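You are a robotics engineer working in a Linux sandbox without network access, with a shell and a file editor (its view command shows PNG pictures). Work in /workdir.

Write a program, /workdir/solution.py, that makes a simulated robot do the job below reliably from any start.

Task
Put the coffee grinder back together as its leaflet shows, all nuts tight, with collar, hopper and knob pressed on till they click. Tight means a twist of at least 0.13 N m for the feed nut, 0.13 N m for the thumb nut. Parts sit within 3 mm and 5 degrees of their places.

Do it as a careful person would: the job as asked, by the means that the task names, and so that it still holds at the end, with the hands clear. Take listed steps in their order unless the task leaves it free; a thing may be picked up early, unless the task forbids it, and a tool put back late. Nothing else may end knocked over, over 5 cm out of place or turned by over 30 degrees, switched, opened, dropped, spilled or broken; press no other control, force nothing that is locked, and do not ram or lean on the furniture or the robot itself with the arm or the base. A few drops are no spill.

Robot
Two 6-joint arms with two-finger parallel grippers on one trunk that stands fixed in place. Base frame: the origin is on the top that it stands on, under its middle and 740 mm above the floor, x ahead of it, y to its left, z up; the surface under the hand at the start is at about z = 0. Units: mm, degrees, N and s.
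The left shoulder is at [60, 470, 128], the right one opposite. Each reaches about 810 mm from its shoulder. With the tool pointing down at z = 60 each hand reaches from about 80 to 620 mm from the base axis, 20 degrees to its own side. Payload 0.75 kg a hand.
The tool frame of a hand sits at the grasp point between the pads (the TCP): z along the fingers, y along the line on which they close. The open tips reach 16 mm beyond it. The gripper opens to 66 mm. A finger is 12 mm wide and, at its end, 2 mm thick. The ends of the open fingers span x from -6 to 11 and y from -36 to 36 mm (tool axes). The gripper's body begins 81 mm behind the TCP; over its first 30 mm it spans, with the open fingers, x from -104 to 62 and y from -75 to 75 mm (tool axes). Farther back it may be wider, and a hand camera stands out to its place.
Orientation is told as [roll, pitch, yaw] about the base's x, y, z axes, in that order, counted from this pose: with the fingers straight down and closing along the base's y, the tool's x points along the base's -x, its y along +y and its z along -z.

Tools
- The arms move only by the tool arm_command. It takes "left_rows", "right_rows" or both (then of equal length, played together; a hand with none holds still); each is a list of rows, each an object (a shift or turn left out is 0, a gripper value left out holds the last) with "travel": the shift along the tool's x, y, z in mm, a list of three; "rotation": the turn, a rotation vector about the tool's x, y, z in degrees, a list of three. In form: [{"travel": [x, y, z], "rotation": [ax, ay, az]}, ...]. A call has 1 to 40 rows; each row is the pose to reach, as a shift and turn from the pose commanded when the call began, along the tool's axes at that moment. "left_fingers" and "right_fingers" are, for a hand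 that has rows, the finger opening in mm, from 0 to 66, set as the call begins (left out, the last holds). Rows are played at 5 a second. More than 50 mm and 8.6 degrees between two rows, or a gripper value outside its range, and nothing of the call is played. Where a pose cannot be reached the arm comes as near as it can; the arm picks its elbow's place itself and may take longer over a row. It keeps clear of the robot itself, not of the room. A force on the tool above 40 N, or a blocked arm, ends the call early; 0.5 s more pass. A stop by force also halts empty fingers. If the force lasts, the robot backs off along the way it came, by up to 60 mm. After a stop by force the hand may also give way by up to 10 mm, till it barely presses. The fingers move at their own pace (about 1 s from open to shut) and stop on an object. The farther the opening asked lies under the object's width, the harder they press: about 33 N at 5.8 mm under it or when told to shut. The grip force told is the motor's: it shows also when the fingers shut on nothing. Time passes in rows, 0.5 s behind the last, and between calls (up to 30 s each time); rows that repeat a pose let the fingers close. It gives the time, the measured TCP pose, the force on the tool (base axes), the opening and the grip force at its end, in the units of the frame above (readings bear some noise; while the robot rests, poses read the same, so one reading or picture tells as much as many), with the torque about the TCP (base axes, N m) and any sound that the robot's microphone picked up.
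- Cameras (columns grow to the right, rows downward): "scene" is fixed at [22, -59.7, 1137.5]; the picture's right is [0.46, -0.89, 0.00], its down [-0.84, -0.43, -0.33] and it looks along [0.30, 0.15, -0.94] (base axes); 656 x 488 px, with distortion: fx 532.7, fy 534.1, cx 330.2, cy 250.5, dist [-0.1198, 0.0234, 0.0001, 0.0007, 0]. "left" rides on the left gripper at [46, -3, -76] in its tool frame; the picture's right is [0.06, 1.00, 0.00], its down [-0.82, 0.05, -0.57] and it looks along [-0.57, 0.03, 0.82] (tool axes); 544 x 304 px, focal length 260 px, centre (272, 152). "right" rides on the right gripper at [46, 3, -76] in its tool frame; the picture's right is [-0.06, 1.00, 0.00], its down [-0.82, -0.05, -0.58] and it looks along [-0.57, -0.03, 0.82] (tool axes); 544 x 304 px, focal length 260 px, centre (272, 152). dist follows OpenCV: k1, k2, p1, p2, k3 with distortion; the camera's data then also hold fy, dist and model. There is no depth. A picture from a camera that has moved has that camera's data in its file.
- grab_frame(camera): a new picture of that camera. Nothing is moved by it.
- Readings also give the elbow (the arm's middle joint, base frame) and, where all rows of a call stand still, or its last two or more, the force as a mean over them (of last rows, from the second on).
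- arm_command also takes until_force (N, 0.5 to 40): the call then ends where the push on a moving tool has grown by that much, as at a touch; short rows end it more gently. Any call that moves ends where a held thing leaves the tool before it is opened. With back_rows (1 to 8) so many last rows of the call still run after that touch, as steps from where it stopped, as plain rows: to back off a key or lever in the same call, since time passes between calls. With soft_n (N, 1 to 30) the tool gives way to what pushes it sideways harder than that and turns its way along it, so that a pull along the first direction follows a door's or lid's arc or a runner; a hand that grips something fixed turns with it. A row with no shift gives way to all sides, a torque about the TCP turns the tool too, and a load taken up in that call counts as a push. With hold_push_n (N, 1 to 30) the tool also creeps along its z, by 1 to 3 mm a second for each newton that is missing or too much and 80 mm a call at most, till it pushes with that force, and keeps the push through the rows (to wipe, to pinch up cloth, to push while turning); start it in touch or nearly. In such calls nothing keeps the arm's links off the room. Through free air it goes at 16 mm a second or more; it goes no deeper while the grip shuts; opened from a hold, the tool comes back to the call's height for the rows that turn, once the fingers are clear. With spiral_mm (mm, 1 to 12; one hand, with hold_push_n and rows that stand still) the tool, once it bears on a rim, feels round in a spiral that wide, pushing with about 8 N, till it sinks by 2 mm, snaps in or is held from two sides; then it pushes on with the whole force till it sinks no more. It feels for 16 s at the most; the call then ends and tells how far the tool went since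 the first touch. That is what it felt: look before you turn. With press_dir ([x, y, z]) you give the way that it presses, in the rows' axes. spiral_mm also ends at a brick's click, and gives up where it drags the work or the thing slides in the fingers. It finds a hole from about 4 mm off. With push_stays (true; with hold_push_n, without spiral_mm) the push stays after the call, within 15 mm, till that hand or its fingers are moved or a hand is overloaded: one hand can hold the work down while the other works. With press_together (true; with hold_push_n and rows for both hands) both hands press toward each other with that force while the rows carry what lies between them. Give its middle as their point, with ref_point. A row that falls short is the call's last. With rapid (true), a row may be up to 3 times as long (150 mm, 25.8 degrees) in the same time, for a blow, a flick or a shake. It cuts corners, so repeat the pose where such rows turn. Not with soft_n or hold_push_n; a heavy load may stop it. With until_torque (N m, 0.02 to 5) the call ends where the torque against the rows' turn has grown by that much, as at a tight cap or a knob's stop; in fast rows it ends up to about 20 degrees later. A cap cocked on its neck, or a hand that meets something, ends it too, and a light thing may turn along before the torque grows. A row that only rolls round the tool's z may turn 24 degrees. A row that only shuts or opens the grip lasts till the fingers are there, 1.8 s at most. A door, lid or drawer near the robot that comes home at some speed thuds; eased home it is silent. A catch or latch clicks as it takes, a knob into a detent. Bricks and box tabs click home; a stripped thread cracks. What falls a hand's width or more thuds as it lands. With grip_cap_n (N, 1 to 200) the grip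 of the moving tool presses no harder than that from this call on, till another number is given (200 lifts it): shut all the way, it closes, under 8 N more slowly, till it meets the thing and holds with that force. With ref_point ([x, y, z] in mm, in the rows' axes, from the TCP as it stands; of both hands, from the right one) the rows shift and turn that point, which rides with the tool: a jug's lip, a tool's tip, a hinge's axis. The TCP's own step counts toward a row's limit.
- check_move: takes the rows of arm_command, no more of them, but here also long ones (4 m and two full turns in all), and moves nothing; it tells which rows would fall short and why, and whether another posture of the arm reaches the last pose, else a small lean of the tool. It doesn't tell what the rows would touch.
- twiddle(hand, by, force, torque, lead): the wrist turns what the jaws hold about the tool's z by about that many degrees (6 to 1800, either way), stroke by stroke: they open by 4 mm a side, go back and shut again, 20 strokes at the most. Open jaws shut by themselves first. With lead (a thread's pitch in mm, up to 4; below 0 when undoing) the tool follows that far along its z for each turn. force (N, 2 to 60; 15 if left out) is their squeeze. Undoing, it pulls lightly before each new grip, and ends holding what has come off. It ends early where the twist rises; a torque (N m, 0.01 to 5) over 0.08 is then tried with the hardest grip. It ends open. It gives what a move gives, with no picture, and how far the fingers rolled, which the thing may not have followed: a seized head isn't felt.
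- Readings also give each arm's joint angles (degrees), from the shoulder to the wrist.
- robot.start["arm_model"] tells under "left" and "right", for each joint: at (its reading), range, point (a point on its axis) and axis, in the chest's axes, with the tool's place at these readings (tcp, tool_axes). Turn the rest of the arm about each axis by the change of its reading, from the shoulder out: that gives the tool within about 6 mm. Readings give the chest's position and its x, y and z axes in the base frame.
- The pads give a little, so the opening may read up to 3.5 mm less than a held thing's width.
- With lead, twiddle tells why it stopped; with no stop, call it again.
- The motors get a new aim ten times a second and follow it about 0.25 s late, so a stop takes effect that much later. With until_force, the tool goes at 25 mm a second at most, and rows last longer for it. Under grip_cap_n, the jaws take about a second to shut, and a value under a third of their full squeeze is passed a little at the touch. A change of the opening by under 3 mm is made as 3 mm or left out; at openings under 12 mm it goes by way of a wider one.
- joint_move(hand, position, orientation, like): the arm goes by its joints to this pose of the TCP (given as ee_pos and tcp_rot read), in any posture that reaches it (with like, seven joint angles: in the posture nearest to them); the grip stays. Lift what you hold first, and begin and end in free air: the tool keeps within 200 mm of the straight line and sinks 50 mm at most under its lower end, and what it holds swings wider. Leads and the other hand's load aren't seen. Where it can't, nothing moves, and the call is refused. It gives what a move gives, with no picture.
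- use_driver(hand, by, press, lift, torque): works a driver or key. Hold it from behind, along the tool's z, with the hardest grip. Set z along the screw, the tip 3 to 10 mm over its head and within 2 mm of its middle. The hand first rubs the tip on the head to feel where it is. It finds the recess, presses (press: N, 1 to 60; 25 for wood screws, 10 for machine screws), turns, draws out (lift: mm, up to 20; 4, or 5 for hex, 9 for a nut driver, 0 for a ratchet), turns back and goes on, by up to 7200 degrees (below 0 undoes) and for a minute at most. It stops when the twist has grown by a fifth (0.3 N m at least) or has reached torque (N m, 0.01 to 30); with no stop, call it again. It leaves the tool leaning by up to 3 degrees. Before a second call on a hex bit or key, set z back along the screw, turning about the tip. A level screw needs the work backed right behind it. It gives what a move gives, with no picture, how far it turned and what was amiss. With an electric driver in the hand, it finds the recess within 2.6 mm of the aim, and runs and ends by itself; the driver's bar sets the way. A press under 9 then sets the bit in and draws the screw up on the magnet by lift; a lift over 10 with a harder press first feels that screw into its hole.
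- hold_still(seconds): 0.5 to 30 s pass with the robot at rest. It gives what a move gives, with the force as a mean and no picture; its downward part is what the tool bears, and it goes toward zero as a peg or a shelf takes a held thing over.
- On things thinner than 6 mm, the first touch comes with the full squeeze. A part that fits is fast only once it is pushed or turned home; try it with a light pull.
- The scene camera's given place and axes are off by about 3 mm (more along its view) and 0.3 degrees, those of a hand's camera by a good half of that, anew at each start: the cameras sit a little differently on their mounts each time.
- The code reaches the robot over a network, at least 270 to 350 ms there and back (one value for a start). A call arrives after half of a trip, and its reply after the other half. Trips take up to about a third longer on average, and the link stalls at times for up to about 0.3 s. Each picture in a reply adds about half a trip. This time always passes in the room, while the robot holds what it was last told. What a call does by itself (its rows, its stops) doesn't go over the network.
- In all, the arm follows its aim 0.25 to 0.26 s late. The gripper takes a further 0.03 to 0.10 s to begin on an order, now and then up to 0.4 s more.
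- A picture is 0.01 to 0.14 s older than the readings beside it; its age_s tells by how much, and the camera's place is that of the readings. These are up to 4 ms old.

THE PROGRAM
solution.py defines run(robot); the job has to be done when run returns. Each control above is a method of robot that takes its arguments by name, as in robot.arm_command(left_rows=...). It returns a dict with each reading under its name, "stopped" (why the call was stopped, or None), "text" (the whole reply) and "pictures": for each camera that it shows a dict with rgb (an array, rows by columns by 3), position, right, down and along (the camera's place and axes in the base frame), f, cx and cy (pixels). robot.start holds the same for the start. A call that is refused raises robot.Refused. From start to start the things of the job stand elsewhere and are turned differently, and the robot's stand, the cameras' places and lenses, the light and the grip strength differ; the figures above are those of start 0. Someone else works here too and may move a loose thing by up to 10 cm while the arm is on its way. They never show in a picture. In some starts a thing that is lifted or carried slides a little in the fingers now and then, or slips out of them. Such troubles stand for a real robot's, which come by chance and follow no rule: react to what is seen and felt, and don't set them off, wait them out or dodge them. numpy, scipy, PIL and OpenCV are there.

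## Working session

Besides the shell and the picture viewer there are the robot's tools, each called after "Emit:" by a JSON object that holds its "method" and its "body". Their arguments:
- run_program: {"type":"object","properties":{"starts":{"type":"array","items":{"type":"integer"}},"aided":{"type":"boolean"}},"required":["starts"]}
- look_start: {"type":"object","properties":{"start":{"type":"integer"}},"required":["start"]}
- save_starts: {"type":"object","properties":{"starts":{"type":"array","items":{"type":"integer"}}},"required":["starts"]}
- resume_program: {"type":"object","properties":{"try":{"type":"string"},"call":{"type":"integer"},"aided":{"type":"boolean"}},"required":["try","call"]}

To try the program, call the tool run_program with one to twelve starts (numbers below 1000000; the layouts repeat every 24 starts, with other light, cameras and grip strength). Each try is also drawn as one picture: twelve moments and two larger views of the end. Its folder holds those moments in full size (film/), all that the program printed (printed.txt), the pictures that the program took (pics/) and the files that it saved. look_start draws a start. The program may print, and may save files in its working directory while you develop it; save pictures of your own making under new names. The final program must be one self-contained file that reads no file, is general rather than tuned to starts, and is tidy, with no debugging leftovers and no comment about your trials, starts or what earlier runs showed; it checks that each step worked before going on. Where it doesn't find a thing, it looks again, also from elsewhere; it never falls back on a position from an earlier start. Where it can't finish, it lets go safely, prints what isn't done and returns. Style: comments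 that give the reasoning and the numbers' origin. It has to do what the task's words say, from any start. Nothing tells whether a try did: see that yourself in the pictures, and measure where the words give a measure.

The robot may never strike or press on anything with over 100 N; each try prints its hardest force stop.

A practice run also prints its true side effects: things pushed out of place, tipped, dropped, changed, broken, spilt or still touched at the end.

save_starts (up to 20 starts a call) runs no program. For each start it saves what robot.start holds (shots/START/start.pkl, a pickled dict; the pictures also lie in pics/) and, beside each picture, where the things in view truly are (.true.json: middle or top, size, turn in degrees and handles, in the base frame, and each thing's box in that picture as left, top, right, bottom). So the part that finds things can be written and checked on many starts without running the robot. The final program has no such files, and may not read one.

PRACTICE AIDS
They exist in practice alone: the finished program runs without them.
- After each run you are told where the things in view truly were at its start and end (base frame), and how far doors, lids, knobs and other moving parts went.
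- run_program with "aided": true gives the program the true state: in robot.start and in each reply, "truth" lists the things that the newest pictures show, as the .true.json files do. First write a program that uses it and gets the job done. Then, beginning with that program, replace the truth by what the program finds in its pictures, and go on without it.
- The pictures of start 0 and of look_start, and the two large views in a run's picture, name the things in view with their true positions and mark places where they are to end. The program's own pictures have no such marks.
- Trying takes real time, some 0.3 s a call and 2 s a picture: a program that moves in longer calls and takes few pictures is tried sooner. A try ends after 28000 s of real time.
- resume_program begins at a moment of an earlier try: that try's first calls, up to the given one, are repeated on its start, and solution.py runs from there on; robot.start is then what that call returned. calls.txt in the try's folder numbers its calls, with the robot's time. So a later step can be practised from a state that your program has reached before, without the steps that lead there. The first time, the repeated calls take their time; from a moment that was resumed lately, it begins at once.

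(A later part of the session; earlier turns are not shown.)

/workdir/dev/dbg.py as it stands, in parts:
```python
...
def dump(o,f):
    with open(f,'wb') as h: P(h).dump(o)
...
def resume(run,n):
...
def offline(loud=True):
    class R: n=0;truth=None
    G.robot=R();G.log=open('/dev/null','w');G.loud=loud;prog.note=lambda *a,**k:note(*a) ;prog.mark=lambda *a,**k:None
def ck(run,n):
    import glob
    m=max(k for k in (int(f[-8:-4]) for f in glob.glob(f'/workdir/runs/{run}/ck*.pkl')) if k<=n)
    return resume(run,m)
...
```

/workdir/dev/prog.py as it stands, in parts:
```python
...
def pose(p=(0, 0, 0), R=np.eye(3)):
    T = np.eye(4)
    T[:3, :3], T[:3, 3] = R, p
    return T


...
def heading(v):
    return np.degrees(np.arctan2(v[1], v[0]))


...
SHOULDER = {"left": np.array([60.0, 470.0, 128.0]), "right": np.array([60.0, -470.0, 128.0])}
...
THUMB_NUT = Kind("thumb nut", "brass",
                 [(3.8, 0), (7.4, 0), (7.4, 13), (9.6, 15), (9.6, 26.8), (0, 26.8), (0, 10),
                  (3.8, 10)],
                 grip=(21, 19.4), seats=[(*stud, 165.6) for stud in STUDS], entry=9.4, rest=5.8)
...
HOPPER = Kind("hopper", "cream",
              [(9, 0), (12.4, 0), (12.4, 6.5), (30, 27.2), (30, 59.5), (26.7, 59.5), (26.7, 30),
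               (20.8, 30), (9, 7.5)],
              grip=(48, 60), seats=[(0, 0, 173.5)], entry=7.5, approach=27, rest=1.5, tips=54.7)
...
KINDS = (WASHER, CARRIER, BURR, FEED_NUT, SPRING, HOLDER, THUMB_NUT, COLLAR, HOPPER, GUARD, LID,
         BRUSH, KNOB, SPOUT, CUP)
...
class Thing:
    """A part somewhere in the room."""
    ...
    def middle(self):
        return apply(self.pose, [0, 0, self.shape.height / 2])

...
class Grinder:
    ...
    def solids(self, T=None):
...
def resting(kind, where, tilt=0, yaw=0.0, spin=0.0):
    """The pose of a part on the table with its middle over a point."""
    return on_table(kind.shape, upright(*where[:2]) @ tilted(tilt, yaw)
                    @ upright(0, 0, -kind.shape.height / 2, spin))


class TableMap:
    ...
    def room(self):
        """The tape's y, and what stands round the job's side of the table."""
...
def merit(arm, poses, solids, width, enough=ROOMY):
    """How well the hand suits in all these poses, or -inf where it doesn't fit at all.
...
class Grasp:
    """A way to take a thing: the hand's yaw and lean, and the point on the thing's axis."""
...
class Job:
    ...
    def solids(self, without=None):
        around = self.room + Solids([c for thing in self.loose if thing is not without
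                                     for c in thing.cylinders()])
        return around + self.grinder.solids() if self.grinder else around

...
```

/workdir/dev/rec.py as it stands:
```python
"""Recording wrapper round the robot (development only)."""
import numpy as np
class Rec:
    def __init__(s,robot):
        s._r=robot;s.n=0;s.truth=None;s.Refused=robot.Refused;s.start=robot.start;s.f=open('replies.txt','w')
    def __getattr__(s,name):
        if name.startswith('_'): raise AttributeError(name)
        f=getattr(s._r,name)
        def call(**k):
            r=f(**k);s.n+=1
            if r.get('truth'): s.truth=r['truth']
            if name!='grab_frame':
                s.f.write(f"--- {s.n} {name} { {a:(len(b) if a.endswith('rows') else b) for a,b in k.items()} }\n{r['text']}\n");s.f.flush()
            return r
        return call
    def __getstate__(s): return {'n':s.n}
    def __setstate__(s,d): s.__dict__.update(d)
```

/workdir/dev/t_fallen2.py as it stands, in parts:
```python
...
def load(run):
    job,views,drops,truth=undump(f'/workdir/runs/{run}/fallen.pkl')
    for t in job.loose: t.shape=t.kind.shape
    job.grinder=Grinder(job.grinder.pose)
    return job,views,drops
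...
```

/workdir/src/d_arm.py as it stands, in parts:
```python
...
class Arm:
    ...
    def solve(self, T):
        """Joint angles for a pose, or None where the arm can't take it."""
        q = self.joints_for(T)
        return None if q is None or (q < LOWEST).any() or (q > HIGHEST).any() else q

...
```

Emit:
{"method": "run_program", "body": {"starts": [24,26,27,28,29,30,31,32,35,42,43], "aided": true}}

```text
start 24: the program ran to its end; ended at 2112 s after 973 calls; force stops 0; side effects: none; picture: runs/046_start24/film.png
truly, at the start (base frame, mm): grinder motor base middle [315.0, 67.0, 88.0], turned 91.0 degrees; thrust washer middle [423.0, 463.0, 4.0], turned 69.0 degrees; burr carrier middle [177.0, 326.0, 6.0], turned 45.0 degrees; lower burr middle [132.0, 170.0, 4.0], turned 175.0 degrees; die spring middle [276.0, 280.0, 8.0], turned 89.0 degrees; die spring middle [409.0, 538.0, 8.0], turned -146.0 degrees; die spring middle [256.0, 418.0, 8.0], turned -59.0 degrees; upper burr holder middle [382.0, 274.0, 17.0], turned -129.0 degrees; bean guard middle [135.0, 15.0, 11.0], turned 105.0 degrees; hopper lid middle [318.0, -289.0, 15.0], turned -136.0 degrees; grounds spout middle [443.0, 114.0, 21.0], turned -70.0 degrees; cleaning brush middle [406.0, -103.0, 34.0], turned -165.0 degrees; dosing cup middle [465.0, -178.0, 28.0], turned 102.0 degrees; feed nut middle [237.0, 204.0, 13.0], turned -142.0 degrees; thumb nut middle [591.0, -40.0, 10.0], turned 97.0 degrees; thumb nut middle [511.0, 128.0, 10.0], turned -69.0 degrees
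truly, at the end (base frame, mm): grinder motor base middle [312.0, 65.0, 88.0], turned 88.0 degrees; lower burr middle [278.0, 66.0, 141.0], turned -176.0 degrees; die spring middle [297.0, 29.0, 150.0], turned 68.0 degrees; die spring middle [236.0, 68.0, 150.0], turned 136.0 degrees; upper burr holder middle [281.0, 59.0, 164.0], turned -152.0 degrees; hopper lid middle [277.0, 67.0, 242.0], turned -128.0 degrees; grounds spout middle [356.0, 64.0, 116.0], turned -79.0 degrees; cleaning brush middle [375.0, 5.0, 48.0], turned -107.0 degrees; dosing cup middle [367.0, 63.0, 42.0], turned -108.0 degrees; thumb nut middle [298.0, 29.0, 179.0], turned 159.0 degrees; thumb nut middle [300.0, 102.0, 179.0], turned 6.0 degrees; thumb nut middle [236.0, 67.0, 179.0], turned -176.0 degrees; grind collar middle [277.0, 67.0, 172.0], turned 48.0 degrees; bean hopper middle [277.0, 67.0, 203.0], turned 175.0 degrees; speed knob middle [377.0, 121.0, 24.0], turned 154.0 degrees; glass carafe middle [245.0, -460.0, 30.0], turned -90.0 degrees
The grinder is put together.

start 26: the program ran to its end; ended at 2225 s after 1027 calls; force stops 0; side effects: none; picture: runs/046_start26/film.png
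truly, at the start (base frame, mm): grinder motor base middle [398.0, 106.0, 88.0], turned -93.0 degrees; thrust washer middle [403.0, 244.0, 4.0], turned -124.0 degrees; burr carrier middle [188.0, 269.0, 6.0], turned -1.0 degrees; lower burr middle [271.0, 375.0, 4.0], turned 85.0 degrees; die spring middle [446.0, 234.0, 8.0], turned 122.0 degrees; upper burr holder middle [391.0, 410.0, 17.0], turned 146.0 degrees; bean guard middle [100.0, -27.0, 11.0], turned 110.0 degrees; hopper lid middle [475.0, -80.0, 15.0], turned -172.0 degrees; grounds spout middle [383.0, -38.0, 21.0], turned -168.0 degrees; cleaning brush middle [545.0, -67.0, 34.0], turned -94.0 degrees; dosing cup middle [593.0, 79.0, 28.0], turned -114.0 degrees; feed nut middle [272.0, 47.0, 13.0], turned -90.0 degrees; thumb nut middle [235.0, -76.0, 10.0], turned -127.0 degrees; thumb nut middle [96.0, -209.0, 10.0], turned -61.0 degrees; thumb nut middle [247.0, 182.0, 10.0], turned 21.0 degrees; grind collar middle [206.0, -3.0, 7.0], turned -46.0 degrees
truly, at the end (base frame, mm): grinder motor base middle [385.0, 175.0, 88.0], turned -86.0 degrees; lower burr middle [420.0, 177.0, 141.0], turned 117.0 degrees; die spring middle [400.0, 140.0, 150.0], turned 174.0 degrees; upper burr holder middle [416.0, 170.0, 164.0], turned 154.0 degrees; hopper lid middle [419.0, 177.0, 242.0], turned -99.0 degrees; grounds spout middle [342.0, 172.0, 116.0], turned -146.0 degrees; cleaning brush middle [317.0, 229.0, 48.0], turned -70.0 degrees; dosing cup middle [330.0, 171.0, 42.0], turned 30.0 degrees; thumb nut middle [396.0, 212.0, 179.0], turned 44.0 degrees; thumb nut middle [401.0, 140.0, 179.0], turned 31.0 degrees; grind collar middle [420.0, 177.0, 172.0], turned 27.0 degrees; bean hopper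 middle [420.0, 177.0, 203.0], turned -34.0 degrees; speed knob middle [325.0, 113.0, 24.0], turned -180.0 degrees; glass carafe middle [245.0, -460.0, 30.0], turned -90.0 degrees; amber grounds glass middle [335.0, -545.0, 28.0], turned -90.0 degrees; filter disc middle [330.0, -460.0, 22.0], turned -90.0 degrees
The grinder is put together.

start 27: the program ran to its end; ended at 2791 s after 1270 calls; force stops 0; side effects: none; picture: runs/046_start27/film.png
truly, at the start (base frame, mm): grinder motor base middle [337.0, 5.0, 88.0], turned -95.0 degrees; thrust washer middle [530.0, -43.0, 4.0], turned -157.0 degrees; burr carrier middle [468.0, 386.0, 6.0], turned 32.0 degrees; lower burr middle [416.0, 281.0, 4.0], turned 66.0 degrees; die spring middle [284.0, 206.0, 8.0], turned 81.0 degrees; die spring middle [224.0, 130.0, 8.0], turned -13.0 degrees; die spring middle [483.0, 36.0, 8.0], turned 67.0 degrees; upper burr holder middle [364.0, 177.0, 17.0], turned 89.0 degrees; bean guard middle [487.0, -226.0, 11.0], turned -27.0 degrees; hopper lid middle [336.0, -203.0, 15.0], turned -149.0 degrees; grounds spout middle [305.0, 316.0, 21.0], turned 94.0 degrees; cleaning brush middle [365.0, -131.0, 34.0], turned 125.0 degrees; dosing cup middle [149.0, -36.0, 28.0], turned 163.0 degrees; feed nut middle [320.0, 264.0, 13.0], turned -125.0 degrees; thumb nut middle [145.0, -275.0, 10.0], turned 22.0 degrees; thumb nut middle [477.0, -82.0, 10.0], turned -87.0 degrees
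truly, at the end (base frame, mm): grinder motor base middle [274.0, 75.0, 88.0], turned -91.0 degrees; lower burr middle [308.0, 75.0, 141.0], turned 94.0 degrees; die spring middle [287.0, 38.0, 150.0], turned -39.0 degrees; die spring middle [289.0, 111.0, 150.0], turned 56.0 degrees; upper burr holder middle [305.0, 82.0, 164.0], turned 29.0 degrees; hopper lid middle [308.0, 75.0, 242.0], turned 4.0 degrees; grounds spout middle [231.0, 76.0, 116.0], turned -57.0 degrees; cleaning brush middle [212.0, 134.0, 48.0], turned -98.0 degrees; dosing cup middle [219.0, 75.0, 42.0], turned 86.0 degrees; thumb nut middle [288.0, 111.0, 179.0], turned -22.0 degrees; thumb nut middle [350.0, 73.0, 179.0], turned -93.0 degrees; thumb nut middle [287.0, 38.0, 179.0], turned -23.0 degrees; grind collar middle [309.0, 74.0, 172.0], turned -122.0 degrees; bean hopper middle [309.0, 74.0, 203.0], turned -99.0 degrees; speed knob middle [209.0, 18.0, 24.0], turned -2.0 degrees; glass carafe middle [245.0, -510.0, 30.0], turned -90.0 degrees
Looking again: stopped in row 8 (left hand): the held thing left the tool; the commanded pose is now the measured one.
Looking again: stopped in row 7 (left hand): the held thing left the tool; the commanded pose is now the measured one.
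The grinder is put together.

start 28: the program ran to its end; ended at 2095 s after 971 calls; force stops 0; side effects: none; picture: runs/046_start28/film.png
truly, at the start (base frame, mm): grinder motor base middle [355.0, 13.0, 88.0], turned -82.0 degrees; thrust washer middle [277.0, 461.0, 4.0], turned 78.0 degrees; burr carrier middle [307.0, 342.0, 6.0], turned 132.0 degrees; lower burr middle [115.0, 310.0, 4.0], turned -71.0 degrees; die spring middle [519.0, 23.0, 8.0], turned -137.0 degrees; die spring middle [140.0, 15.0, 8.0], turned 60.0 degrees; die spring middle [365.0, 131.0, 8.0], turned 110.0 degrees; upper burr holder middle [314.0, 224.0, 17.0], turned 137.0 degrees; bean guard middle [473.0, -145.0, 11.0], turned 87.0 degrees; hopper lid middle [311.0, -297.0, 15.0], turned 97.0 degrees; grounds spout middle [215.0, 375.0, 21.0], turned -11.0 degrees; dosing cup middle [573.0, -51.0, 28.0], turned 44.0 degrees; feed nut middle [197.0, 249.0, 13.0], turned 9.0 degrees; thumb nut middle [257.0, -187.0, 10.0], turned 149.0 degrees; thumb nut middle [124.0, -199.0, 10.0], turned -126.0 degrees; thumb nut middle [206.0, 114.0, 10.0], turned 120.0 degrees
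truly, at the end (base frame, mm): grinder motor base middle [294.0, 86.0, 88.0], turned -80.0 degrees; die spring middle [301.0, 124.0, 150.0], turned -162.0 degrees; die spring middle [312.0, 52.0, 150.0], turned 3.0 degrees; upper burr holder middle [325.0, 84.0, 164.0], turned 159.0 degrees; hopper lid middle [327.0, 92.0, 242.0], turned 177.0 degrees; grounds spout middle [250.0, 79.0, 116.0], turned -152.0 degrees; cleaning brush middle [221.0, 133.0, 48.0], turned 87.0 degrees; dosing cup middle [240.0, 76.0, 42.0], turned 152.0 degrees; thumb nut middle [301.0, 124.0, 179.0], turned -22.0 degrees; thumb nut middle [313.0, 52.0, 179.0], turned -13.0 degrees; grind collar middle [328.0, 92.0, 172.0], turned 0.0 degrees; bean hopper middle [328.0, 92.0, 203.0], turned 149.0 degrees; speed knob middle [240.0, 18.0, 24.0], turned -146.0 degrees; glass carafe middle [245.0, -510.0, 30.0], turned -90.0 degrees; carafe collar middle [255.0, -425.0, 8.0], turned -90.0 degrees; filter disc middle [330.0, -510.0, 22.0], turned -90.0 degrees
The grinder is put together.

start 29: the program ran to its end; ended at 1967 s after 941 calls; force stops 0; side effects: none; picture: runs/046_start29/film.png
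truly, at the start (base frame, mm): grinder motor base middle [340.0, 116.0, 88.0], turned 18.0 degrees; thrust washer middle [314.0, 375.0, 4.0], turned -158.0 degrees; burr carrier middle [395.0, 370.0, 6.0], turned 51.0 degrees; lower burr middle [88.0, 171.0, 4.0], turned 99.0 degrees; die spring middle [149.0, 290.0, 8.0], turned 157.0 degrees; die spring middle [463.0, 476.0, 8.0], turned 57.0 degrees; upper burr holder middle [543.0, 83.0, 17.0], turned -51.0 degrees; bean guard middle [583.0, -66.0, 11.0], turned -122.0 degrees; hopper lid middle [502.0, -264.0, 15.0], turned -121.0 degrees; grounds spout middle [211.0, -29.0, 21.0], turned 160.0 degrees; cleaning brush middle [472.0, 348.0, 34.0], turned 39.0 degrees; dosing cup middle [381.0, -291.0, 28.0], turned 94.0 degrees; feed nut middle [111.0, 232.0, 13.0], turned -128.0 degrees; thumb nut middle [127.0, -79.0, 10.0], turned -65.0 degrees; thumb nut middle [451.0, -47.0, 10.0], turned -39.0 degrees; thumb nut middle [208.0, -92.0, 10.0], turned 130.0 degrees
truly, at the end (base frame, mm): grinder motor base middle [341.0, 119.0, 88.0], turned 19.0 degrees; upper burr holder middle [337.0, 149.0, 164.0], turned -101.0 degrees; hopper lid middle [329.0, 151.0, 242.0], turned -71.0 degrees; grounds spout middle [355.0, 78.0, 116.0], turned 89.0 degrees; cleaning brush middle [307.0, 39.0, 48.0], turned 18.0 degrees; dosing cup middle [359.0, 66.0, 42.0], turned -36.0 degrees; thumb nut middle [302.0, 119.0, 179.0], turned 30.0 degrees; thumb nut middle [316.0, 190.0, 179.0], turned -123.0 degrees; grind collar middle [329.0, 150.0, 172.0], turned -81.0 degrees; bean hopper middle [329.0, 150.0, 203.0], turned 103.0 degrees; speed knob middle [417.0, 77.0, 24.0], turned -134.0 degrees; glass carafe middle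 [245.0, -460.0, 30.0], turned -90.0 degrees; amber grounds glass middle [335.0, -545.0, 28.0], turned -90.0 degrees; filter disc middle [330.0, -460.0, 22.0], turned -90.0 degrees; cork coaster middle [240.0, -550.0, 4.0], turned -90.0 degrees; carafe collar middle [255.0, -375.0, 8.0], turned -90.0 degrees
The grinder is put together.

start 30: the program ran to its end; ended at 2597 s after 1148 calls; force stops 0; side effects: none; picture: runs/046_start30/film.png
truly, at the start (base frame, mm): grinder motor base middle [381.0, 24.0, 88.0], turned -94.0 degrees; thrust washer middle [159.0, 174.0, 4.0], turned -39.0 degrees; burr carrier middle [119.0, -47.0, 6.0], turned -11.0 degrees; die spring middle [228.0, 175.0, 8.0], turned 67.0 degrees; die spring middle [107.0, 306.0, 8.0], turned 110.0 degrees; upper burr holder middle [329.0, 231.0, 17.0], turned 131.0 degrees; bean guard middle [266.0, -322.0, 11.0], turned 85.0 degrees; hopper lid middle [309.0, -137.0, 15.0], turned -66.0 degrees; grounds spout middle [537.0, -197.0, 21.0], turned -44.0 degrees; cleaning brush middle [421.0, -148.0, 34.0], turned 108.0 degrees; dosing cup middle [395.0, -232.0, 28.0], turned -153.0 degrees; feed nut middle [393.0, 447.0, 13.0], turned 89.0 degrees; thumb nut middle [148.0, -147.0, 10.0], turned 42.0 degrees; thumb nut middle [243.0, 7.0, 10.0], turned 172.0 degrees; thumb nut middle [192.0, 98.0, 10.0], turned 138.0 degrees; grind collar middle [535.0, -124.0, 7.0], turned 55.0 degrees
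truly, at the end (base frame, mm): grinder motor base middle [343.0, 127.0, 88.0], turned -88.0 degrees; burr carrier middle [377.0, 128.0, 139.0], turned 0.0 degrees; lower burr middle [376.0, 129.0, 141.0], turned 134.0 degrees; die spring middle [355.0, 164.0, 150.0], turned 23.0 degrees; upper burr holder middle [373.0, 135.0, 164.0], turned 32.0 degrees; hopper lid middle [378.0, 128.0, 242.0], turned -49.0 degrees; grounds spout middle [299.0, 125.0, 116.0], turned -102.0 degrees; cleaning brush middle [277.0, 182.0, 48.0], turned 149.0 degrees; dosing cup middle [288.0, 124.0, 42.0], turned 22.0 degrees; thumb nut middle [355.0, 164.0, 179.0], turned -116.0 degrees; thumb nut middle [358.0, 91.0, 179.0], turned -120.0 degrees; grind collar middle [377.0, 128.0, 172.0], turned 147.0 degrees; bean hopper middle [377.0, 128.0, 203.0], turned 39.0 degrees; speed knob middle [282.0, 66.0, 24.0], turned -154.0 degrees; glass carafe middle [245.0, -510.0, 30.0], turned -90.0 degrees; carafe collar middle [255.0, -425.0, 8.0], turned -90.0 degrees
Looking again: stopped in row 5 (left hand): the held thing left the tool; the commanded pose is now the measured one.
Looking again: the thumb nut is not where it was.
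The grinder is put together.

start 31: the program ran to its end; ended at 2544 s after 1178 calls; force stops 0; side effects: none; picture: runs/046_start31/film.png
truly, at the start (base frame, mm): grinder motor base middle [361.0, 97.0, 88.0], turned 85.0 degrees; thrust washer middle [215.0, 183.0, 4.0], turned -52.0 degrees; burr carrier middle [284.0, 317.0, 6.0], turned -161.0 degrees; lower burr middle [149.0, 102.0, 4.0], turned -19.0 degrees; die spring middle [290.0, -19.0, 8.0], turned -87.0 degrees; die spring middle [489.0, 495.0, 8.0], turned -82.0 degrees; upper burr holder middle [409.0, 321.0, 17.0], turned -31.0 degrees; bean guard middle [90.0, -120.0, 11.0], turned -58.0 degrees; hopper lid middle [355.0, -100.0, 15.0], turned 22.0 degrees; grounds spout middle [326.0, 515.0, 21.0], turned -158.0 degrees; cleaning brush middle [580.0, -247.0, 34.0], turned -37.0 degrees; dosing cup middle [270.0, -201.0, 28.0], turned 18.0 degrees; feed nut middle [295.0, 392.0, 13.0], turned 143.0 degrees; thumb nut middle [252.0, -58.0, 10.0], turned -85.0 degrees; thumb nut middle [386.0, -27.0, 10.0], turned 138.0 degrees; thumb nut middle [433.0, -199.0, 10.0], turned -17.0 degrees
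truly, at the end (base frame, mm): grinder motor base middle [358.0, 95.0, 88.0], turned 83.0 degrees; die spring middle [341.0, 61.0, 150.0], turned 78.0 degrees; upper burr holder middle [329.0, 106.0, 164.0], turned -36.0 degrees; hopper lid middle [325.0, 99.0, 242.0], turned -8.0 degrees; grounds spout middle [402.0, 91.0, 116.0], turned -156.0 degrees; cleaning brush middle [415.0, 30.0, 48.0], turned 98.0 degrees; dosing cup middle [413.0, 88.0, 42.0], turned -37.0 degrees; feed nut middle [325.0, 99.0, 158.0], turned 95.0 degrees; thumb nut middle [350.0, 133.0, 179.0], turned 78.0 degrees; thumb nut middle [283.0, 104.0, 179.0], turned 35.0 degrees; thumb nut middle [341.0, 61.0, 179.0], turned -30.0 degrees; grind collar middle [324.0, 100.0, 172.0], turned 102.0 degrees; bean hopper middle [324.0, 100.0, 203.0], turned 169.0 degrees; speed knob middle [429.0, 145.0, 24.0], turned -47.0 degrees; glass carafe middle [245.0, -460.0, 30.0], turned -90.0 degrees; amber grounds glass middle [335.0, -545.0, 28.0], turned -90.0 degrees
Looking again: the burr carrier is not where it was.
Looking again: stopped in row 5 (left hand): the held thing left the tool; the commanded pose is now the measured one.
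The grinder is put together.

start 32: the program ran to its end; ended at 2025 s after 932 calls; force stops 0; side effects: none; picture: runs/046_start32/film.png
truly, at the start (base frame, mm): grinder motor base middle [350.0, 143.0, 88.0], turned 103.0 degrees; thrust washer middle [356.0, 544.0, 4.0], turned 64.0 degrees; burr carrier middle [427.0, 298.0, 6.0], turned -132.0 degrees; lower burr middle [233.0, 512.0, 4.0], turned -45.0 degrees; upper burr holder middle [398.0, 422.0, 17.0], turned -74.0 degrees; bean guard middle [368.0, -40.0, 11.0], turned 68.0 degrees; hopper lid middle [269.0, -103.0, 15.0], turned -83.0 degrees; grounds spout middle [458.0, 584.0, 21.0], turned -158.0 degrees; cleaning brush middle [492.0, 130.0, 34.0], turned 34.0 degrees; dosing cup middle [117.0, -2.0, 28.0], turned 16.0 degrees; feed nut middle [192.0, 343.0, 13.0], turned -99.0 degrees; thumb nut middle [278.0, -22.0, 10.0], turned -147.0 degrees; thumb nut middle [582.0, 206.0, 10.0], turned -172.0 degrees; thumb nut middle [168.0, -170.0, 10.0], turned 64.0 degrees; grind collar middle [87.0, 220.0, 7.0], turned -103.0 degrees; bean hopper middle [496.0, -77.0, 30.0], turned 11.0 degrees
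truly, at the end (base frame, mm): grinder motor base middle [350.0, 143.0, 88.0], turned 103.0 degrees; lower burr middle [317.0, 136.0, 141.0], turned -133.0 degrees; die spring middle [345.0, 106.0, 150.0], turned 169.0 degrees; upper burr holder middle [322.0, 130.0, 164.0], turned -137.0 degrees; hopper lid middle [316.0, 136.0, 242.0], turned -67.0 degrees; grounds spout middle [392.0, 154.0, 116.0], turned 115.0 degrees; cleaning brush middle [425.0, 101.0, 48.0], turned -24.0 degrees; dosing cup middle [403.0, 155.0, 42.0], turned 17.0 degrees; thumb nut middle [329.0, 176.0, 179.0], turned 27.0 degrees; thumb nut middle [275.0, 126.0, 179.0], turned -133.0 degrees; grind collar middle [316.0, 136.0, 172.0], turned -62.0 degrees; bean hopper middle [316.0, 136.0, 203.0], turned 76.0 degrees; speed knob middle [399.0, 214.0, 24.0], turned 163.0 degrees; amber grounds glass middle [335.0, -445.0, 28.0], turned -90.0 degrees; cork coaster middle [240.0, -450.0, 4.0], turned -90.0 degrees; glass carafe middle [245.0, -360.0, 30.0], turned -90.0 degrees
The grinder is put together.

start 35: the program ran to its end; ended at 2708 s after 1241 calls; force stops 0; side effects: none; picture: runs/046_start35/film.png
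truly, at the start (base frame, mm): grinder motor base middle [356.0, 30.0, 88.0], turned -90.0 degrees; thrust washer middle [110.0, 65.0, 4.0], turned 159.0 degrees; burr carrier middle [328.0, 242.0, 6.0], turned -176.0 degrees; lower burr middle [199.0, 177.0, 4.0], turned -78.0 degrees; die spring middle [356.0, 343.0, 8.0], turned -82.0 degrees; die spring middle [356.0, 467.0, 8.0], turned 144.0 degrees; upper burr holder middle [47.0, 275.0, 17.0], turned 8.0 degrees; bean guard middle [128.0, -243.0, 11.0], turned -115.0 degrees; hopper lid middle [260.0, -275.0, 15.0], turned -72.0 degrees; grounds spout middle [317.0, 165.0, 21.0], turned -134.0 degrees; cleaning brush middle [402.0, 150.0, 34.0], turned -170.0 degrees; dosing cup middle [206.0, 19.0, 28.0], turned -66.0 degrees; feed nut middle [78.0, -9.0, 13.0], turned -64.0 degrees; thumb nut middle [209.0, -155.0, 10.0], turned -78.0 degrees; thumb nut middle [351.0, -132.0, 10.0], turned 151.0 degrees; thumb nut middle [528.0, -124.0, 10.0], turned 162.0 degrees
truly, at the end (base frame, mm): grinder motor base middle [340.0, 122.0, 88.0], turned -83.0 degrees; burr carrier middle [373.0, 126.0, 139.0], turned 82.0 degrees; lower burr middle [373.0, 127.0, 141.0], turned 59.0 degrees; die spring middle [348.0, 160.0, 150.0], turned -178.0 degrees; upper burr holder middle [368.0, 133.0, 164.0], turned 38.0 degrees; hopper lid middle [372.0, 126.0, 242.0], turned 6.0 degrees; grounds spout middle [296.0, 117.0, 116.0], turned 68.0 degrees; cleaning brush middle [269.0, 171.0, 48.0], turned 81.0 degrees; dosing cup middle [284.0, 116.0, 42.0], turned 90.0 degrees; thumb nut middle [357.0, 87.0, 179.0], turned -8.0 degrees; thumb nut middle [348.0, 160.0, 179.0], turned -98.0 degrees; grind collar middle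 [373.0, 126.0, 172.0], turned 139.0 degrees; bean hopper middle [373.0, 126.0, 203.0], turned -124.0 degrees; speed knob middle [283.0, 56.0, 24.0], turned 99.0 degrees; glass carafe middle [245.0, -510.0, 30.0], turned -90.0 degrees; carafe collar middle [255.0, -425.0, 8.0], turned -90.0 degrees
Looking again: stopped in row 11 (left hand): the held thing left the tool; the commanded pose is now the measured one.
Looking again: stopped in row 7 (left hand): the held thing left the tool; the commanded pose is now the measured one.
The grinder is put together.

start 42: the program ran to its end; ended at 2156 s after 1002 calls; force stops 0; side effects: none; picture: runs/046_start42/film.png
truly, at the start (base frame, mm): grinder motor base middle [377.0, 127.0, 88.0], turned -2.0 degrees; thrust washer middle [257.0, 91.0, 4.0], turned 23.0 degrees; burr carrier middle [277.0, 515.0, 6.0], turned 37.0 degrees; lower burr middle [235.0, 347.0, 4.0], turned -16.0 degrees; die spring middle [399.0, 469.0, 8.0], turned -86.0 degrees; die spring middle [235.0, 160.0, 8.0], turned 114.0 degrees; die spring middle [218.0, 520.0, 8.0], turned 106.0 degrees; upper burr holder middle [385.0, 363.0, 17.0], turned -141.0 degrees; bean guard middle [522.0, 7.0, 11.0], turned 65.0 degrees; hopper lid middle [396.0, -243.0, 15.0], turned 12.0 degrees; grounds spout middle [166.0, 246.0, 21.0], turned -41.0 degrees; cleaning brush middle [566.0, 107.0, 34.0], turned 79.0 degrees; dosing cup middle [100.0, -79.0, 28.0], turned -38.0 degrees; feed nut middle [484.0, 400.0, 13.0], turned 111.0 degrees; thumb nut middle [203.0, -17.0, 10.0], turned 172.0 degrees; thumb nut middle [459.0, -116.0, 10.0], turned 166.0 degrees
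truly, at the end (base frame, mm): grinder motor base middle [378.0, 129.0, 88.0], turned -1.0 degrees; burr carrier middle [378.0, 163.0, 139.0], turned 37.0 degrees; lower burr middle [378.0, 163.0, 141.0], turned -7.0 degrees; die spring middle [415.0, 142.0, 150.0], turned 121.0 degrees; upper burr holder middle [386.0, 160.0, 164.0], turned -121.0 degrees; hopper lid middle [378.0, 163.0, 242.0], turned 9.0 degrees; grounds spout middle [377.0, 85.0, 116.0], turned -63.0 degrees; cleaning brush middle [319.0, 66.0, 48.0], turned 147.0 degrees; dosing cup middle [377.0, 71.0, 42.0], turned 139.0 degrees; feed nut middle [379.0, 163.0, 158.0], turned 109.0 degrees; thumb nut middle [380.0, 205.0, 179.0], turned 25.0 degrees; thumb nut middle [342.0, 143.0, 179.0], turned -13.0 degrees; grind collar middle [379.0, 164.0, 172.0], turned 56.0 degrees; bean hopper middle [379.0, 164.0, 203.0], turned 96.0 degrees; speed knob middle [435.0, 64.0, 24.0], turned -91.0 degrees; glass carafe middle [245.0, -410.0, 30.0], turned -90.0 degrees
Looking again: the burr carrier is not where it was.
The grinder is put together.

start 43: the program ran to its end; ended at 2968 s after 1340 calls; force stops 0; side effects: none; picture: runs/046_start43/film.png
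truly, at the start (base frame, mm): grinder motor base middle [356.0, 80.0, 88.0], turned -90.0 degrees; burr carrier middle [296.0, 489.0, 6.0], turned -180.0 degrees; lower burr middle [109.0, 167.0, 4.0], turned -155.0 degrees; die spring middle [125.0, 348.0, 8.0], turned -72.0 degrees; die spring middle [204.0, 416.0, 8.0], turned 113.0 degrees; die spring middle [434.0, 418.0, 8.0], turned -46.0 degrees; upper burr holder middle [396.0, 315.0, 17.0], turned -49.0 degrees; bean guard middle [355.0, -54.0, 11.0], turned 165.0 degrees; hopper lid middle [480.0, -200.0, 15.0], turned 93.0 degrees; grounds spout middle [172.0, 374.0, 21.0], turned -4.0 degrees; cleaning brush middle [173.0, -5.0, 34.0], turned 165.0 degrees; dosing cup middle [457.0, -54.0, 28.0], turned -12.0 degrees; feed nut middle [290.0, 336.0, 13.0], turned -76.0 degrees; thumb nut middle [183.0, 93.0, 10.0], turned -69.0 degrees; thumb nut middle [348.0, -120.0, 10.0], turned 57.0 degrees; thumb nut middle [370.0, -176.0, 10.0], turned 31.0 degrees
truly, at the end (base frame, mm): grinder motor base middle [371.0, 169.0, 88.0], turned -87.0 degrees; upper burr holder middle [414.0, 171.0, 164.0], turned -87.0 degrees; bean guard middle [355.0, -54.0, 11.0], turned 165.0 degrees; hopper lid middle [480.0, -200.0, 15.0], turned 93.0 degrees; grounds spout middle [172.0, 374.0, 21.0], turned -4.0 degrees; cleaning brush middle [173.0, -5.0, 34.0], turned 165.0 degrees; dosing cup middle [457.0, -54.0, 28.0], turned -12.0 degrees; feed nut middle [405.0, 171.0, 158.0], turned -102.0 degrees; thumb nut middle [385.0, 133.0, 179.0], turned -141.0 degrees; thumb nut middle [447.0, 173.0, 179.0], turned 2.0 degrees; thumb nut middle [382.0, 206.0, 179.0], turned -63.0 degrees; grind collar middle [405.0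, 171.0, 172.0], turned 87.0 degrees; bean hopper middle [642.0, 40.0, 30.0], turned -75.0 degrees; speed knob middle [187.0, 241.0, 10.0], turned -154.0 degrees; glass carafe middle [245.0, -460.0, 30.0], turned -90.0 degrees; amber grounds glass middle [335.0, -545.0, 28.0], turned -90.0 degrees
Looking again: stopped in row 5 (left hand): the held thing left the tool; the commanded pose is now the measured one.
Looking again: no hand can bring the hopper nearer.
Looking again: no hand can bring the hopper nearer.
Looking again: no hand can bring the hopper nearer.
Looking again: no hand can bring the hopper nearer.
Looking again: no hand can bring the hopper nearer.
Looking again: no hand can bring the hopper nearer.
Looking again: no hand can bring the hopper nearer.
Stopped: no hand can bring the hopper nearer. Not put in: hopper, bean guard, hopper lid, brush, knob, spout, dosing cup
```

```bash
cd /workdir/dev; grep -E "MISHAP|examine|gone|slide" ../runs/046_start43/log.txt | head -20; OMP_NUM_THREADS=1 python - <<'E'
from dbg import *
offline()
L=[l for l in open('/workdir/runs/046_start43/log.txt') if 'MISHAP no hand' in l];n=int(L[0].split()[0])
for m in (70,n):
    job,_=ck('046_start43',m)
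    h=[t for t in job.loose if t.kind is HOPPER][0];print(m,h.middle,job.grinder.pose[:3,3])
    print([(T[:3,3].round(),np.array(half).round()) for T,half in job.room.boxes])
    for a in job.arms:
        for lean in (45,54,60,66,72,80):
            row=[]
            out=heading(h.middle-SHOULDER[a.side])
            for dy in range(-45,46,15):
                g=Grasp(h,out+dy,lean,48,60)
                ok=all(a.solve(T) is not None for T in g.way)
                row.append('  --  ' if not ok else f"{merit(a,g.way,job.solids(h),66):6.1f}/{merit(a,g.way,job.room,66):.0f}")
            print(a.side,lean,*row)
E
```

```text
64 slide [14.8 83.7 0.0] 80.00 ['knob']
82 slide [14.8 83.7 0.0] 80.00 []
634 MISHAP stopped in row 5 (left hand): the held thing left the tool; the commanded pose is now the measured one
710 examine thumb nut [173.9 143.1 9.3] 4 0.58 [174.2 142.7 9.2] 89.93
855 MISHAP no hand can bring the hopper nearer
925 MISHAP no hand can bring the hopper nearer
992 MISHAP no hand can bring the hopper nearer
1062 MISHAP no hand can bring the hopper nearer
1132 MISHAP no hand can bring the hopper nearer
1200 MISHAP no hand can bring the hopper nearer
1273 MISHAP no hand can bring the hopper nearer
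1339 MISHAP no hand can bring the hopper nearer
70 [646.   42.   29.8] [393.2  81.8  -0. ]
[(array([300., 739., 400.]), array([900, 100, 900])), (array([823.,   0., 400.]), array([100, 900, 900])), (array([ 550., -640.,    0.]), array([400, 300, 170])), (array([ 651., -422.,  104.]), array([ 60.,  66., 155.])), (array([651., 370., 104.]), array([ 60., 222., 155.]))]
left 45   --     --     -inf/-inf   -inf/-inf   -inf/-inf   --     --  
left 54   --     -inf/-inf   -inf/-inf   -inf/-inf   -inf/-inf   -inf/6   --  
left 60   --     -inf/-inf   -inf/-inf   --     -inf/-inf   -inf/7   --  
left 66   --     -inf/-inf   -inf/-inf   --     -inf/-inf   -inf/7   --  
left 72   --     -inf/-inf   -inf/-inf   --     -inf/-inf   -inf/6   --  
left 80   --     -inf/-inf   -inf/-inf   --     -inf/-inf   -inf/6   --  
right 45   --     --     --     --     --     --     --  
right 54   --     --     --     --     --     --     --  
right 60   --     --     --     --     --     --     --  
right 66   --     --     --     --     --     --     --  
right 72   --     --     -inf/3   --     -2.9/-3   --     --  
right 80   --     --     -inf/3   --     -5.4/-5   --     --  
855 [646.   42.   29.8] [407.8 172.5  -0.5]
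[(array([300., 739., 400.]), array([900, 100, 900])), (array([823.,   0., 400.]), array([100, 900, 900])), (array([ 550., -640.,    0.]), array([400, 300, 170])), (array([ 651., -422.,  104.]), array([ 60.,  66., 155.])), (array([651., 370., 104.]), array([ 60., 222., 155.]))]
left 45   --     --     -inf/-inf   -inf/-inf   -inf/-inf   --     --  
left 54   --     -inf/-inf   -inf/-inf   -inf/-inf   -inf/-inf   -inf/6   --  
left 60   --     -inf/-inf   -inf/-inf   --     -inf/-inf   -inf/7   --  
left 66   --     -inf/-inf   -inf/-inf   --     -inf/-inf   -inf/7   --  
left 72   --     -inf/-inf   -inf/-inf   --     -inf/-inf   -inf/6   --  
left 80   --     -inf/-inf   -inf/-inf   --     -inf/-inf   -inf/6   --  
right 45   --     --     --     --     --     --     --  
right 54   --     --     --     --     --     --     --  
right 60   --     --     --     --     --     --     --  
right 66   --     --     --     --     --     --     --  
right 72   --     --     -inf/3   --     -2.9/-3   --     --  
right 80   --     --     -inf/3   --     -5.4/-5   --     --  
```

View /workdir/runs/046_start43/film.png

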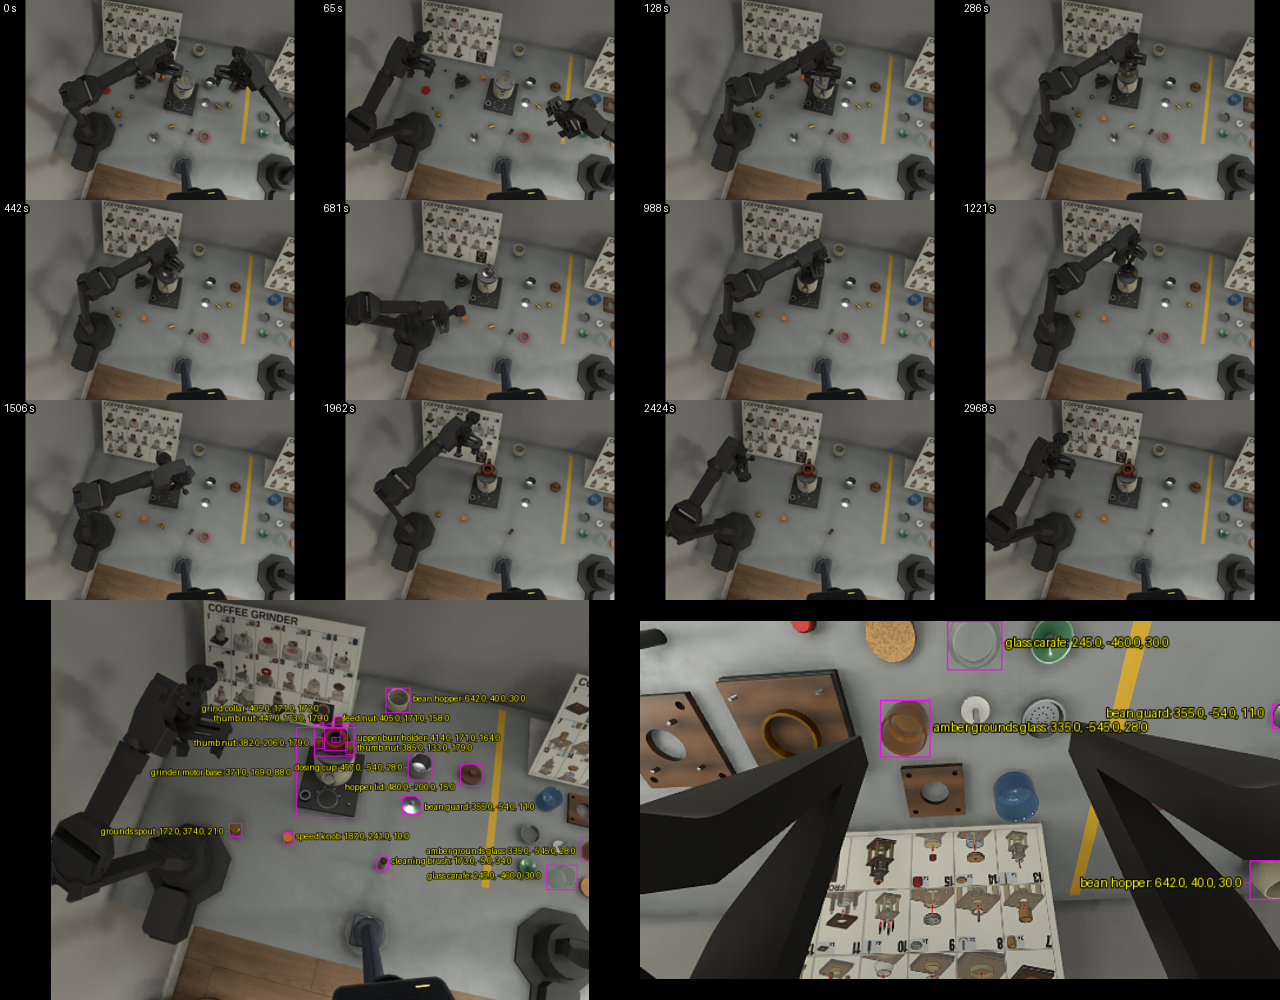

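```bash
cd /workdir/dev; ls ../shots | tr '\n' ' '; ls ../runs | sed 's/.*start//' | sort -n | uniq | tr '\n' ' '; OMP_NUM_THREADS=1 python - <<'E'
from dbg import *
import glob
offline()
seen={}
for d in sorted(glob.glob('/workdir/runs/04[0-9]_*')+glob.glob('/workdir/runs/03[4-9]_*'))[::-1]:
    run=d.split('/')[-1];lay=int(run.split('start')[1])%24
    if lay in seen: continue
    try: n=min(int(f[-8:-4]) for f in glob.glob(d+'/ck*.pkl'))
    except ValueError: continue
    if n>90: continue
    try: job,_=resume(run,n)
    except Exception as e: continue
    seen[lay]=(run,n)
    far=sorted(((min(np.linalg.norm((t.middle-s)[:2]) for s in SHOULDER.values()),t) for t in job.loose),key=lambda f:-f[0])[:3]
    print(lay,run,len(job.loose),'front',round(job.room.boxes[1][0][0,3]-295),[(t.kind.name,round(f),t.middle[:2].round().tolist()) for f,t in far])
pickle.dump(seen,open('/tmp/layouts.pkl','wb'))
E
```

```text
0 1 10 11 12 13 14 15 16 17 18 19 2 3 4 5 6 7 8 9 0 1 2 3 4 5 6 7 8 9 10 11 12 13 14 15 16 17 18 19 24 26 27 28 29 30 31 32 35 42 43 48 19 046_start43 19 front 528 [('hopper', 726, [646.0, 42.0]), ('dosing cup', 579, [461.0, -52.0]), ('thrust washer', 574, [495.0, 96.0])]
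18 046_start42 19 front 522 [('bean guard', 652, [518.0, 6.0]), ('brush', 621, [564.0, 106.0]), ('thumb nut', 529, [454.0, -117.0])]
11 046_start35 19 front 525 [('grind collar', 656, [531.0, -13.0]), ('thumb nut', 585, [526.0, -116.0]), ('dosing cup', 470, [203.0, 22.0])]
8 046_start32 19 front 519 [('thumb nut', 586, [581.0, 203.0]), ('hopper', 583, [494.0, -80.0]), ('brush', 551, [491.0, 127.0])]
7 046_start31 19 front 522 [('knob', 592, [513.0, 89.0]), ('hopper', 589, [532.0, -118.0]), ('brush', 563, [579.0, -252.0])]
6 046_start30 19 front 528 [('grind collar', 594, [540.0, -120.0]), ('spout', 557, [544.0, -193.0]), ('thumb nut', 497, [248.0, 10.0])]
5 046_start29 19 front 528 [('bean guard', 657, [582.0, -71.0]), ('upper burr holder', 621, [537.0, 73.0]), ('thumb nut', 572, [451.0, -52.0])]
4 046_start28 19 front 510 [('dosing cup', 662, [574.0, -53.0]), ('die spring', 643, [521.0, 22.0]), ('bean guard', 526, [474.0, -145.0])]
3 046_start27 19 front 522 [('thrust washer', 627, [524.0, -47.0]), ('die spring', 605, [478.0, 32.0]), ('thumb nut', 562, [471.0, -87.0])]
2 046_start26 19 front 516 [('dosing cup', 660, [590.0, 77.0]), ('brush', 627, [541.0, -68.0]), ('hopper lid', 565, [471.0, -81.0])]
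0 046_start24 19 front 525 [('thumb nut', 680, [586.0, -39.0]), ('hopper', 644, [505.0, 4.0]), ('thumb nut', 562, [508.0, 130.0])]
17 044_start17 19 front 525 [('hopper lid', 695, [587.0, -16.0]), ('hopper', 575, [515.0, -119.0]), ('bean guard', 467, [178.0, 18.0])]
1 044_start1 19 front 522 [('die spring', 670, [577.0, 43.0]), ('bean guard', 608, [528.0, -82.0]), ('thrust washer', 488, [439.0, 163.0])]
9 041_start9 19 front 519 [('hopper lid', 652, [548.0, 37.0]), ('thumb nut', 499, [231.0, -1.0]), ('brush', 468, [183.0, -18.0])]
16 041_start16 19 front 516 [('hopper', 684, [610.0, 62.0]), ('die spring', 632, [497.0, 13.0]), ('hopper lid', 627, [571.0, -107.0])]
15 041_start15 19 front 534 [('thumb nut', 651, [693.0, -320.0]), ('thumb nut', 598, [508.0, -73.0]), ('thrust washer', 547, [485.0, 125.0])]
14 041_start14 19 front 525 [('hopper lid', 661, [582.0, -64.0]), ('spout', 648, [584.0, 88.0]), ('brush', 600, [522.0, 87.0])]
13 041_start13 19 front 513 [('thrust washer', 635, [490.0, 3.0]), ('bean guard', 598, [564.0, -148.0]), ('hopper', 531, [443.0, -102.0])]
12 041_start12 19 front 519 [('thumb nut', 692, [689.0, -181.0]), ('hopper', 662, [618.0, 115.0]), ('brush', 602, [532.0, 96.0])]
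10 041_start10 19 front 519 [('hopper lid', 645, [562.0, -64.0]), ('feed nut', 576, [523.0, 127.0]), ('dosing cup', 541, [456.0, -102.0])]
```

```bash
cd /workdir/dev; cat > t_reach.py <<'E'
from dbg import *
offline(False)
job,_=ck('046_start43',int(sys.argv[1]))
job.loose=[]
S=job.solids()
def best(kind,p,leans,step):
    t=Thing(kind,resting(kind,p,90 if kind is THUMB_NUT else 0,30))
    out=''
    for a in job.arms:
        o=heading(t.middle-SHOULDER[a.side]);ok=False
        for lean in leans:
            for dy in np.arange(-60,61,step):
                g=Grasp(t,o+dy,lean,kind.grip_height,kind.grip_width)
                if merit(a,g.way,S,min(66,kind.grip_width+7))>-np.inf: ok=True;break
            if ok: break
        out+=a.side[0] if ok else ''
    return out
for kind in [dict((k.name,k) for k in KINDS)[n] for n in sys.argv[2].split(',')]:
    print(kind.name)
    for x in range(680,530,-25):
        row=[]
        for y in range(125,-200,-25):
            a=best(kind,(x,y),(24,36,45,54),15)
            b=a or best(kind,(x,y),(30,40,45,50,54,58,63,68,72,77,82),5).upper()
            row.append(f'{b or ".":3}')
        print(x,*row)
E
export OMP_NUM_THREADS=1; python t_reach.py 70 "thrust washer,hopper lid,hopper" > /tmp/a & python t_reach.py 855 "thrust washer,hopper lid,hopper" >/tmp/b; wait; echo "    y=125 100 75 50 25 0 ..."; paste /tmp/a /tmp/b
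```

```text
    y=125 100 75 50 25 0 ...
thrust washer	thrust washer
680 .   .   .   .   .   .   R   r   r   r   r   r   r  	680 .   .   .   .   .   .   R   r   r   r   r   r   r  
655 .   .   .   .   .   r   r   r   r   r   r   r   r  	655 .   .   .   .   .   r   r   r   r   r   r   r   r  
630 .   .   .   .   r   r   lr  r   r   r   r   r   r  	630 .   .   .   .   r   r   r   r   r   r   r   r   r  
605 .   L   .   r   lr  lr  lr  r   r   r   r   r   r  	605 .   .   .   r   r   r   r   r   r   r   r   r   r  
580 .   l   lr  lr  lr  lr  lr  r   r   r   r   r   r  	580 .   .   r   r   lr  r   r   r   r   r   r   r   r  
555 .   lr  r   lr  lr  lr  lr  lr  r   r   r   r   r  	555 .   r   lr  lr  lr  lr  lr  lr  r   lr  r   r   r  
hopper lid	hopper lid
680 .   .   .   .   .   .   r   r   r   r   r   r   r  	680 .   .   .   .   .   .   r   r   r   r   r   r   r  
655 .   .   .   .   R   r   r   r   r   r   r   r   r  	655 .   .   .   .   R   r   r   r   r   r   r   r   r  
630 .   .   .   R   r   lr  lr  r   r   r   r   r   r  	630 .   .   .   R   r   r   r   r   r   r   r   r   r  
605 .   l   LR  lr  lr  r   lr  r   r   r   r   r   r  	605 .   .   R   r   r   r   r   r   r   r   r   r   r  
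580 .   l   lr  lr  lr  lr  lr  lr  r   r   r   r   r  	580 .   R   r   r   lr  lr  r   lr  r   r   r   r   r  
555 .   lr  lr  lr  lr  lr  lr  lr  r   r   r   r   r  	555 .   r   lr  lr  lr  lr  lr  lr  lr  lr  r   r   r  
hopper	hopper
680 .   .   .   .   .   R   r   r   r   r   r   r   r  	680 .   .   .   .   .   R   r   r   r   r   r   r   r  
655 .   .   .   .   LR  lr  r   r   r   r   r   r   r  	655 .   .   .   .   R   r   r   r   r   r   r   r   r  
630 .   .   l   LR  r   lr  lr  r   r   r   r   r   r  	630 .   .   .   R   r   r   r   r   r   r   r   r   r  
605 .   .   l   lr  lr  lr  lr  lr  r   r   r   r   r  	605 .   .   R   lr  r   r   r   r   r   r   r   r   r  
580 .   LR  lr  lr  lr  lr  lr  lr  r   r   r   r   r  	580 .   LR  lr  lr  lr  lr  r   lr  r   r   r   r   r  
555 .   lr  lr  lr  lr  lr  lr  lr  lr  r   r   r   r  	555 R   lr  lr  lr  lr  lr  lr  lr  lr  lr  r   r   r  
```

```bash
cd /workdir/dev; sed 's/^S=job.solids()/S=job.room/; s/range(125,-200,-25)/range(125,-50,-25)/' t_reach.py > /tmp/t_reach2.py; cp /tmp/t_reach2.py t_reach2.py; export OMP_NUM_THREADS=1; python t_reach2.py 70 "thrust washer,hopper lid,hopper"; python - <<'E'
from dbg import *
offline()
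seen=pickle.load(open('/tmp/layouts.pkl','rb'))
for lay,(run,n) in sorted(seen.items()):
    job,_=resume(run,n)
    b=max(job.room.boxes[3:],key=lambda b:b[0][1,3])
    edge=b[0][1,3]-b[1][1]+6
    print(lay,'leaflet edge',round(edge),'tower',job.grinder.pose[:2,3].round(),[(t.kind.name,t.middle[:2].round().tolist()) for t in job.loose if t.middle[0]>555 or t.kind is HOPPER])
E
grep -h "stage hopper " ../runs/041_start1[26]/log.txt
```

```text
thrust washer
680 .   .   .   .   .   .   R  
655 .   .   L   l   l   lr  r  
630 .   l   l   l   lr  lr  lr 
605 .   l   l   lr  lr  lr  lr 
580 .   l   lr  lr  lr  lr  lr 
555 l   lr  lr  lr  lr  lr  lr 
hopper lid
680 .   .   .   .   L   .   r  
655 .   .   L   l   l   r   r  
630 L   l   l   l   lr  lr  lr 
605 l   l   l   lr  lr  lr  lr 
580 l   l   lr  lr  lr  lr  lr 
555 l   lr  lr  lr  lr  lr  lr 
hopper
680 .   .   .   L   L   LR  r  
655 .   L   L   l   l   lr  r  
630 .   L   l   l   lr  lr  lr 
605 .   l   l   lr  lr  lr  lr 
580 .   l   lr  lr  lr  lr  lr 
555 l   lr  lr  lr  lr  lr  lr 
0 leaflet edge 158 tower [278.  68.] [('hopper', [505.0, 4.0]), ('thumb nut', [586.0, -39.0])]
1 leaflet edge 164 tower [398.  30.] [('hopper', [101.0, -131.0]), ('die spring', [577.0, 43.0])]
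2 leaflet edge 152 tower [429. 103.] [('hopper', [335.0, -175.0]), ('dosing cup', [590.0, 77.0])]
3 leaflet edge 104 tower [365.  -1.] [('hopper', [235.0, -209.0])]
4 leaflet edge 100 tower [391.  17.] [('hopper', [328.0, -180.0]), ('dosing cup', [574.0, -53.0])]
5 leaflet edge 148 tower [331. 145.] [('hopper', [297.0, -163.0]), ('bean guard', [582.0, -71.0])]
6 leaflet edge 88 tower [420.  25.] [('hopper', [400.0, -333.0])]
7 leaflet edge 152 tower [326.  95.] [('hopper', [532.0, -118.0]), ('brush', [579.0, -252.0])]
8 leaflet edge 278 tower [316. 134.] [('hopper', [494.0, -80.0]), ('thumb nut', [581.0, 203.0])]
9 leaflet edge 112 tower [334.   5.] [('hopper', [376.0, -146.0])]
10 leaflet edge 190 tower [403.  81.] [('hopper lid', [562.0, -64.0]), ('hopper', [209.0, -131.0])]
11 leaflet edge 134 tower [387.  35.] [('hopper', [438.0, -218.0])]
12 leaflet edge 256 tower [406. 200.] [('hopper', [618.0, 115.0]), ('thumb nut', [689.0, -181.0])]
13 leaflet edge 92 tower [380.  56.] [('hopper', [443.0, -102.0]), ('bean guard', [564.0, -148.0])]
14 leaflet edge 154 tower [425.  85.] [('hopper lid', [582.0, -64.0]), ('hopper', [261.0, -201.0]), ('spout', [584.0, 88.0])]
15 leaflet edge 76 tower [382.  77.] [('hopper', [294.0, -255.0]), ('thumb nut', [693.0, -320.0])]
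16 leaflet edge 136 tower [372.  84.] [('hopper lid', [571.0, -107.0]), ('hopper', [610.0, 62.0])]
17 leaflet edge 110 tower [396.  31.] [('hopper', [515.0, -119.0]), ('hopper lid', [587.0, -16.0])]
18 leaflet edge 212 tower [375. 161.] [('hopper', [380.0, -50.0]), ('brush', [564.0, 106.0])]
19 leaflet edge 154 tower [393.  82.] [('hopper', [646.0, 42.0])]
947 stage hopper lid right 16.37 45 12 20 [220.0 30.0 0.0] 0
684 stage hopper right 2.20 45 54 60 [170.0 -50.0 0.0] 0
758 stage hopper lid right 14.35 45 24 20 [160.0 -10.0 0.0] 0
```

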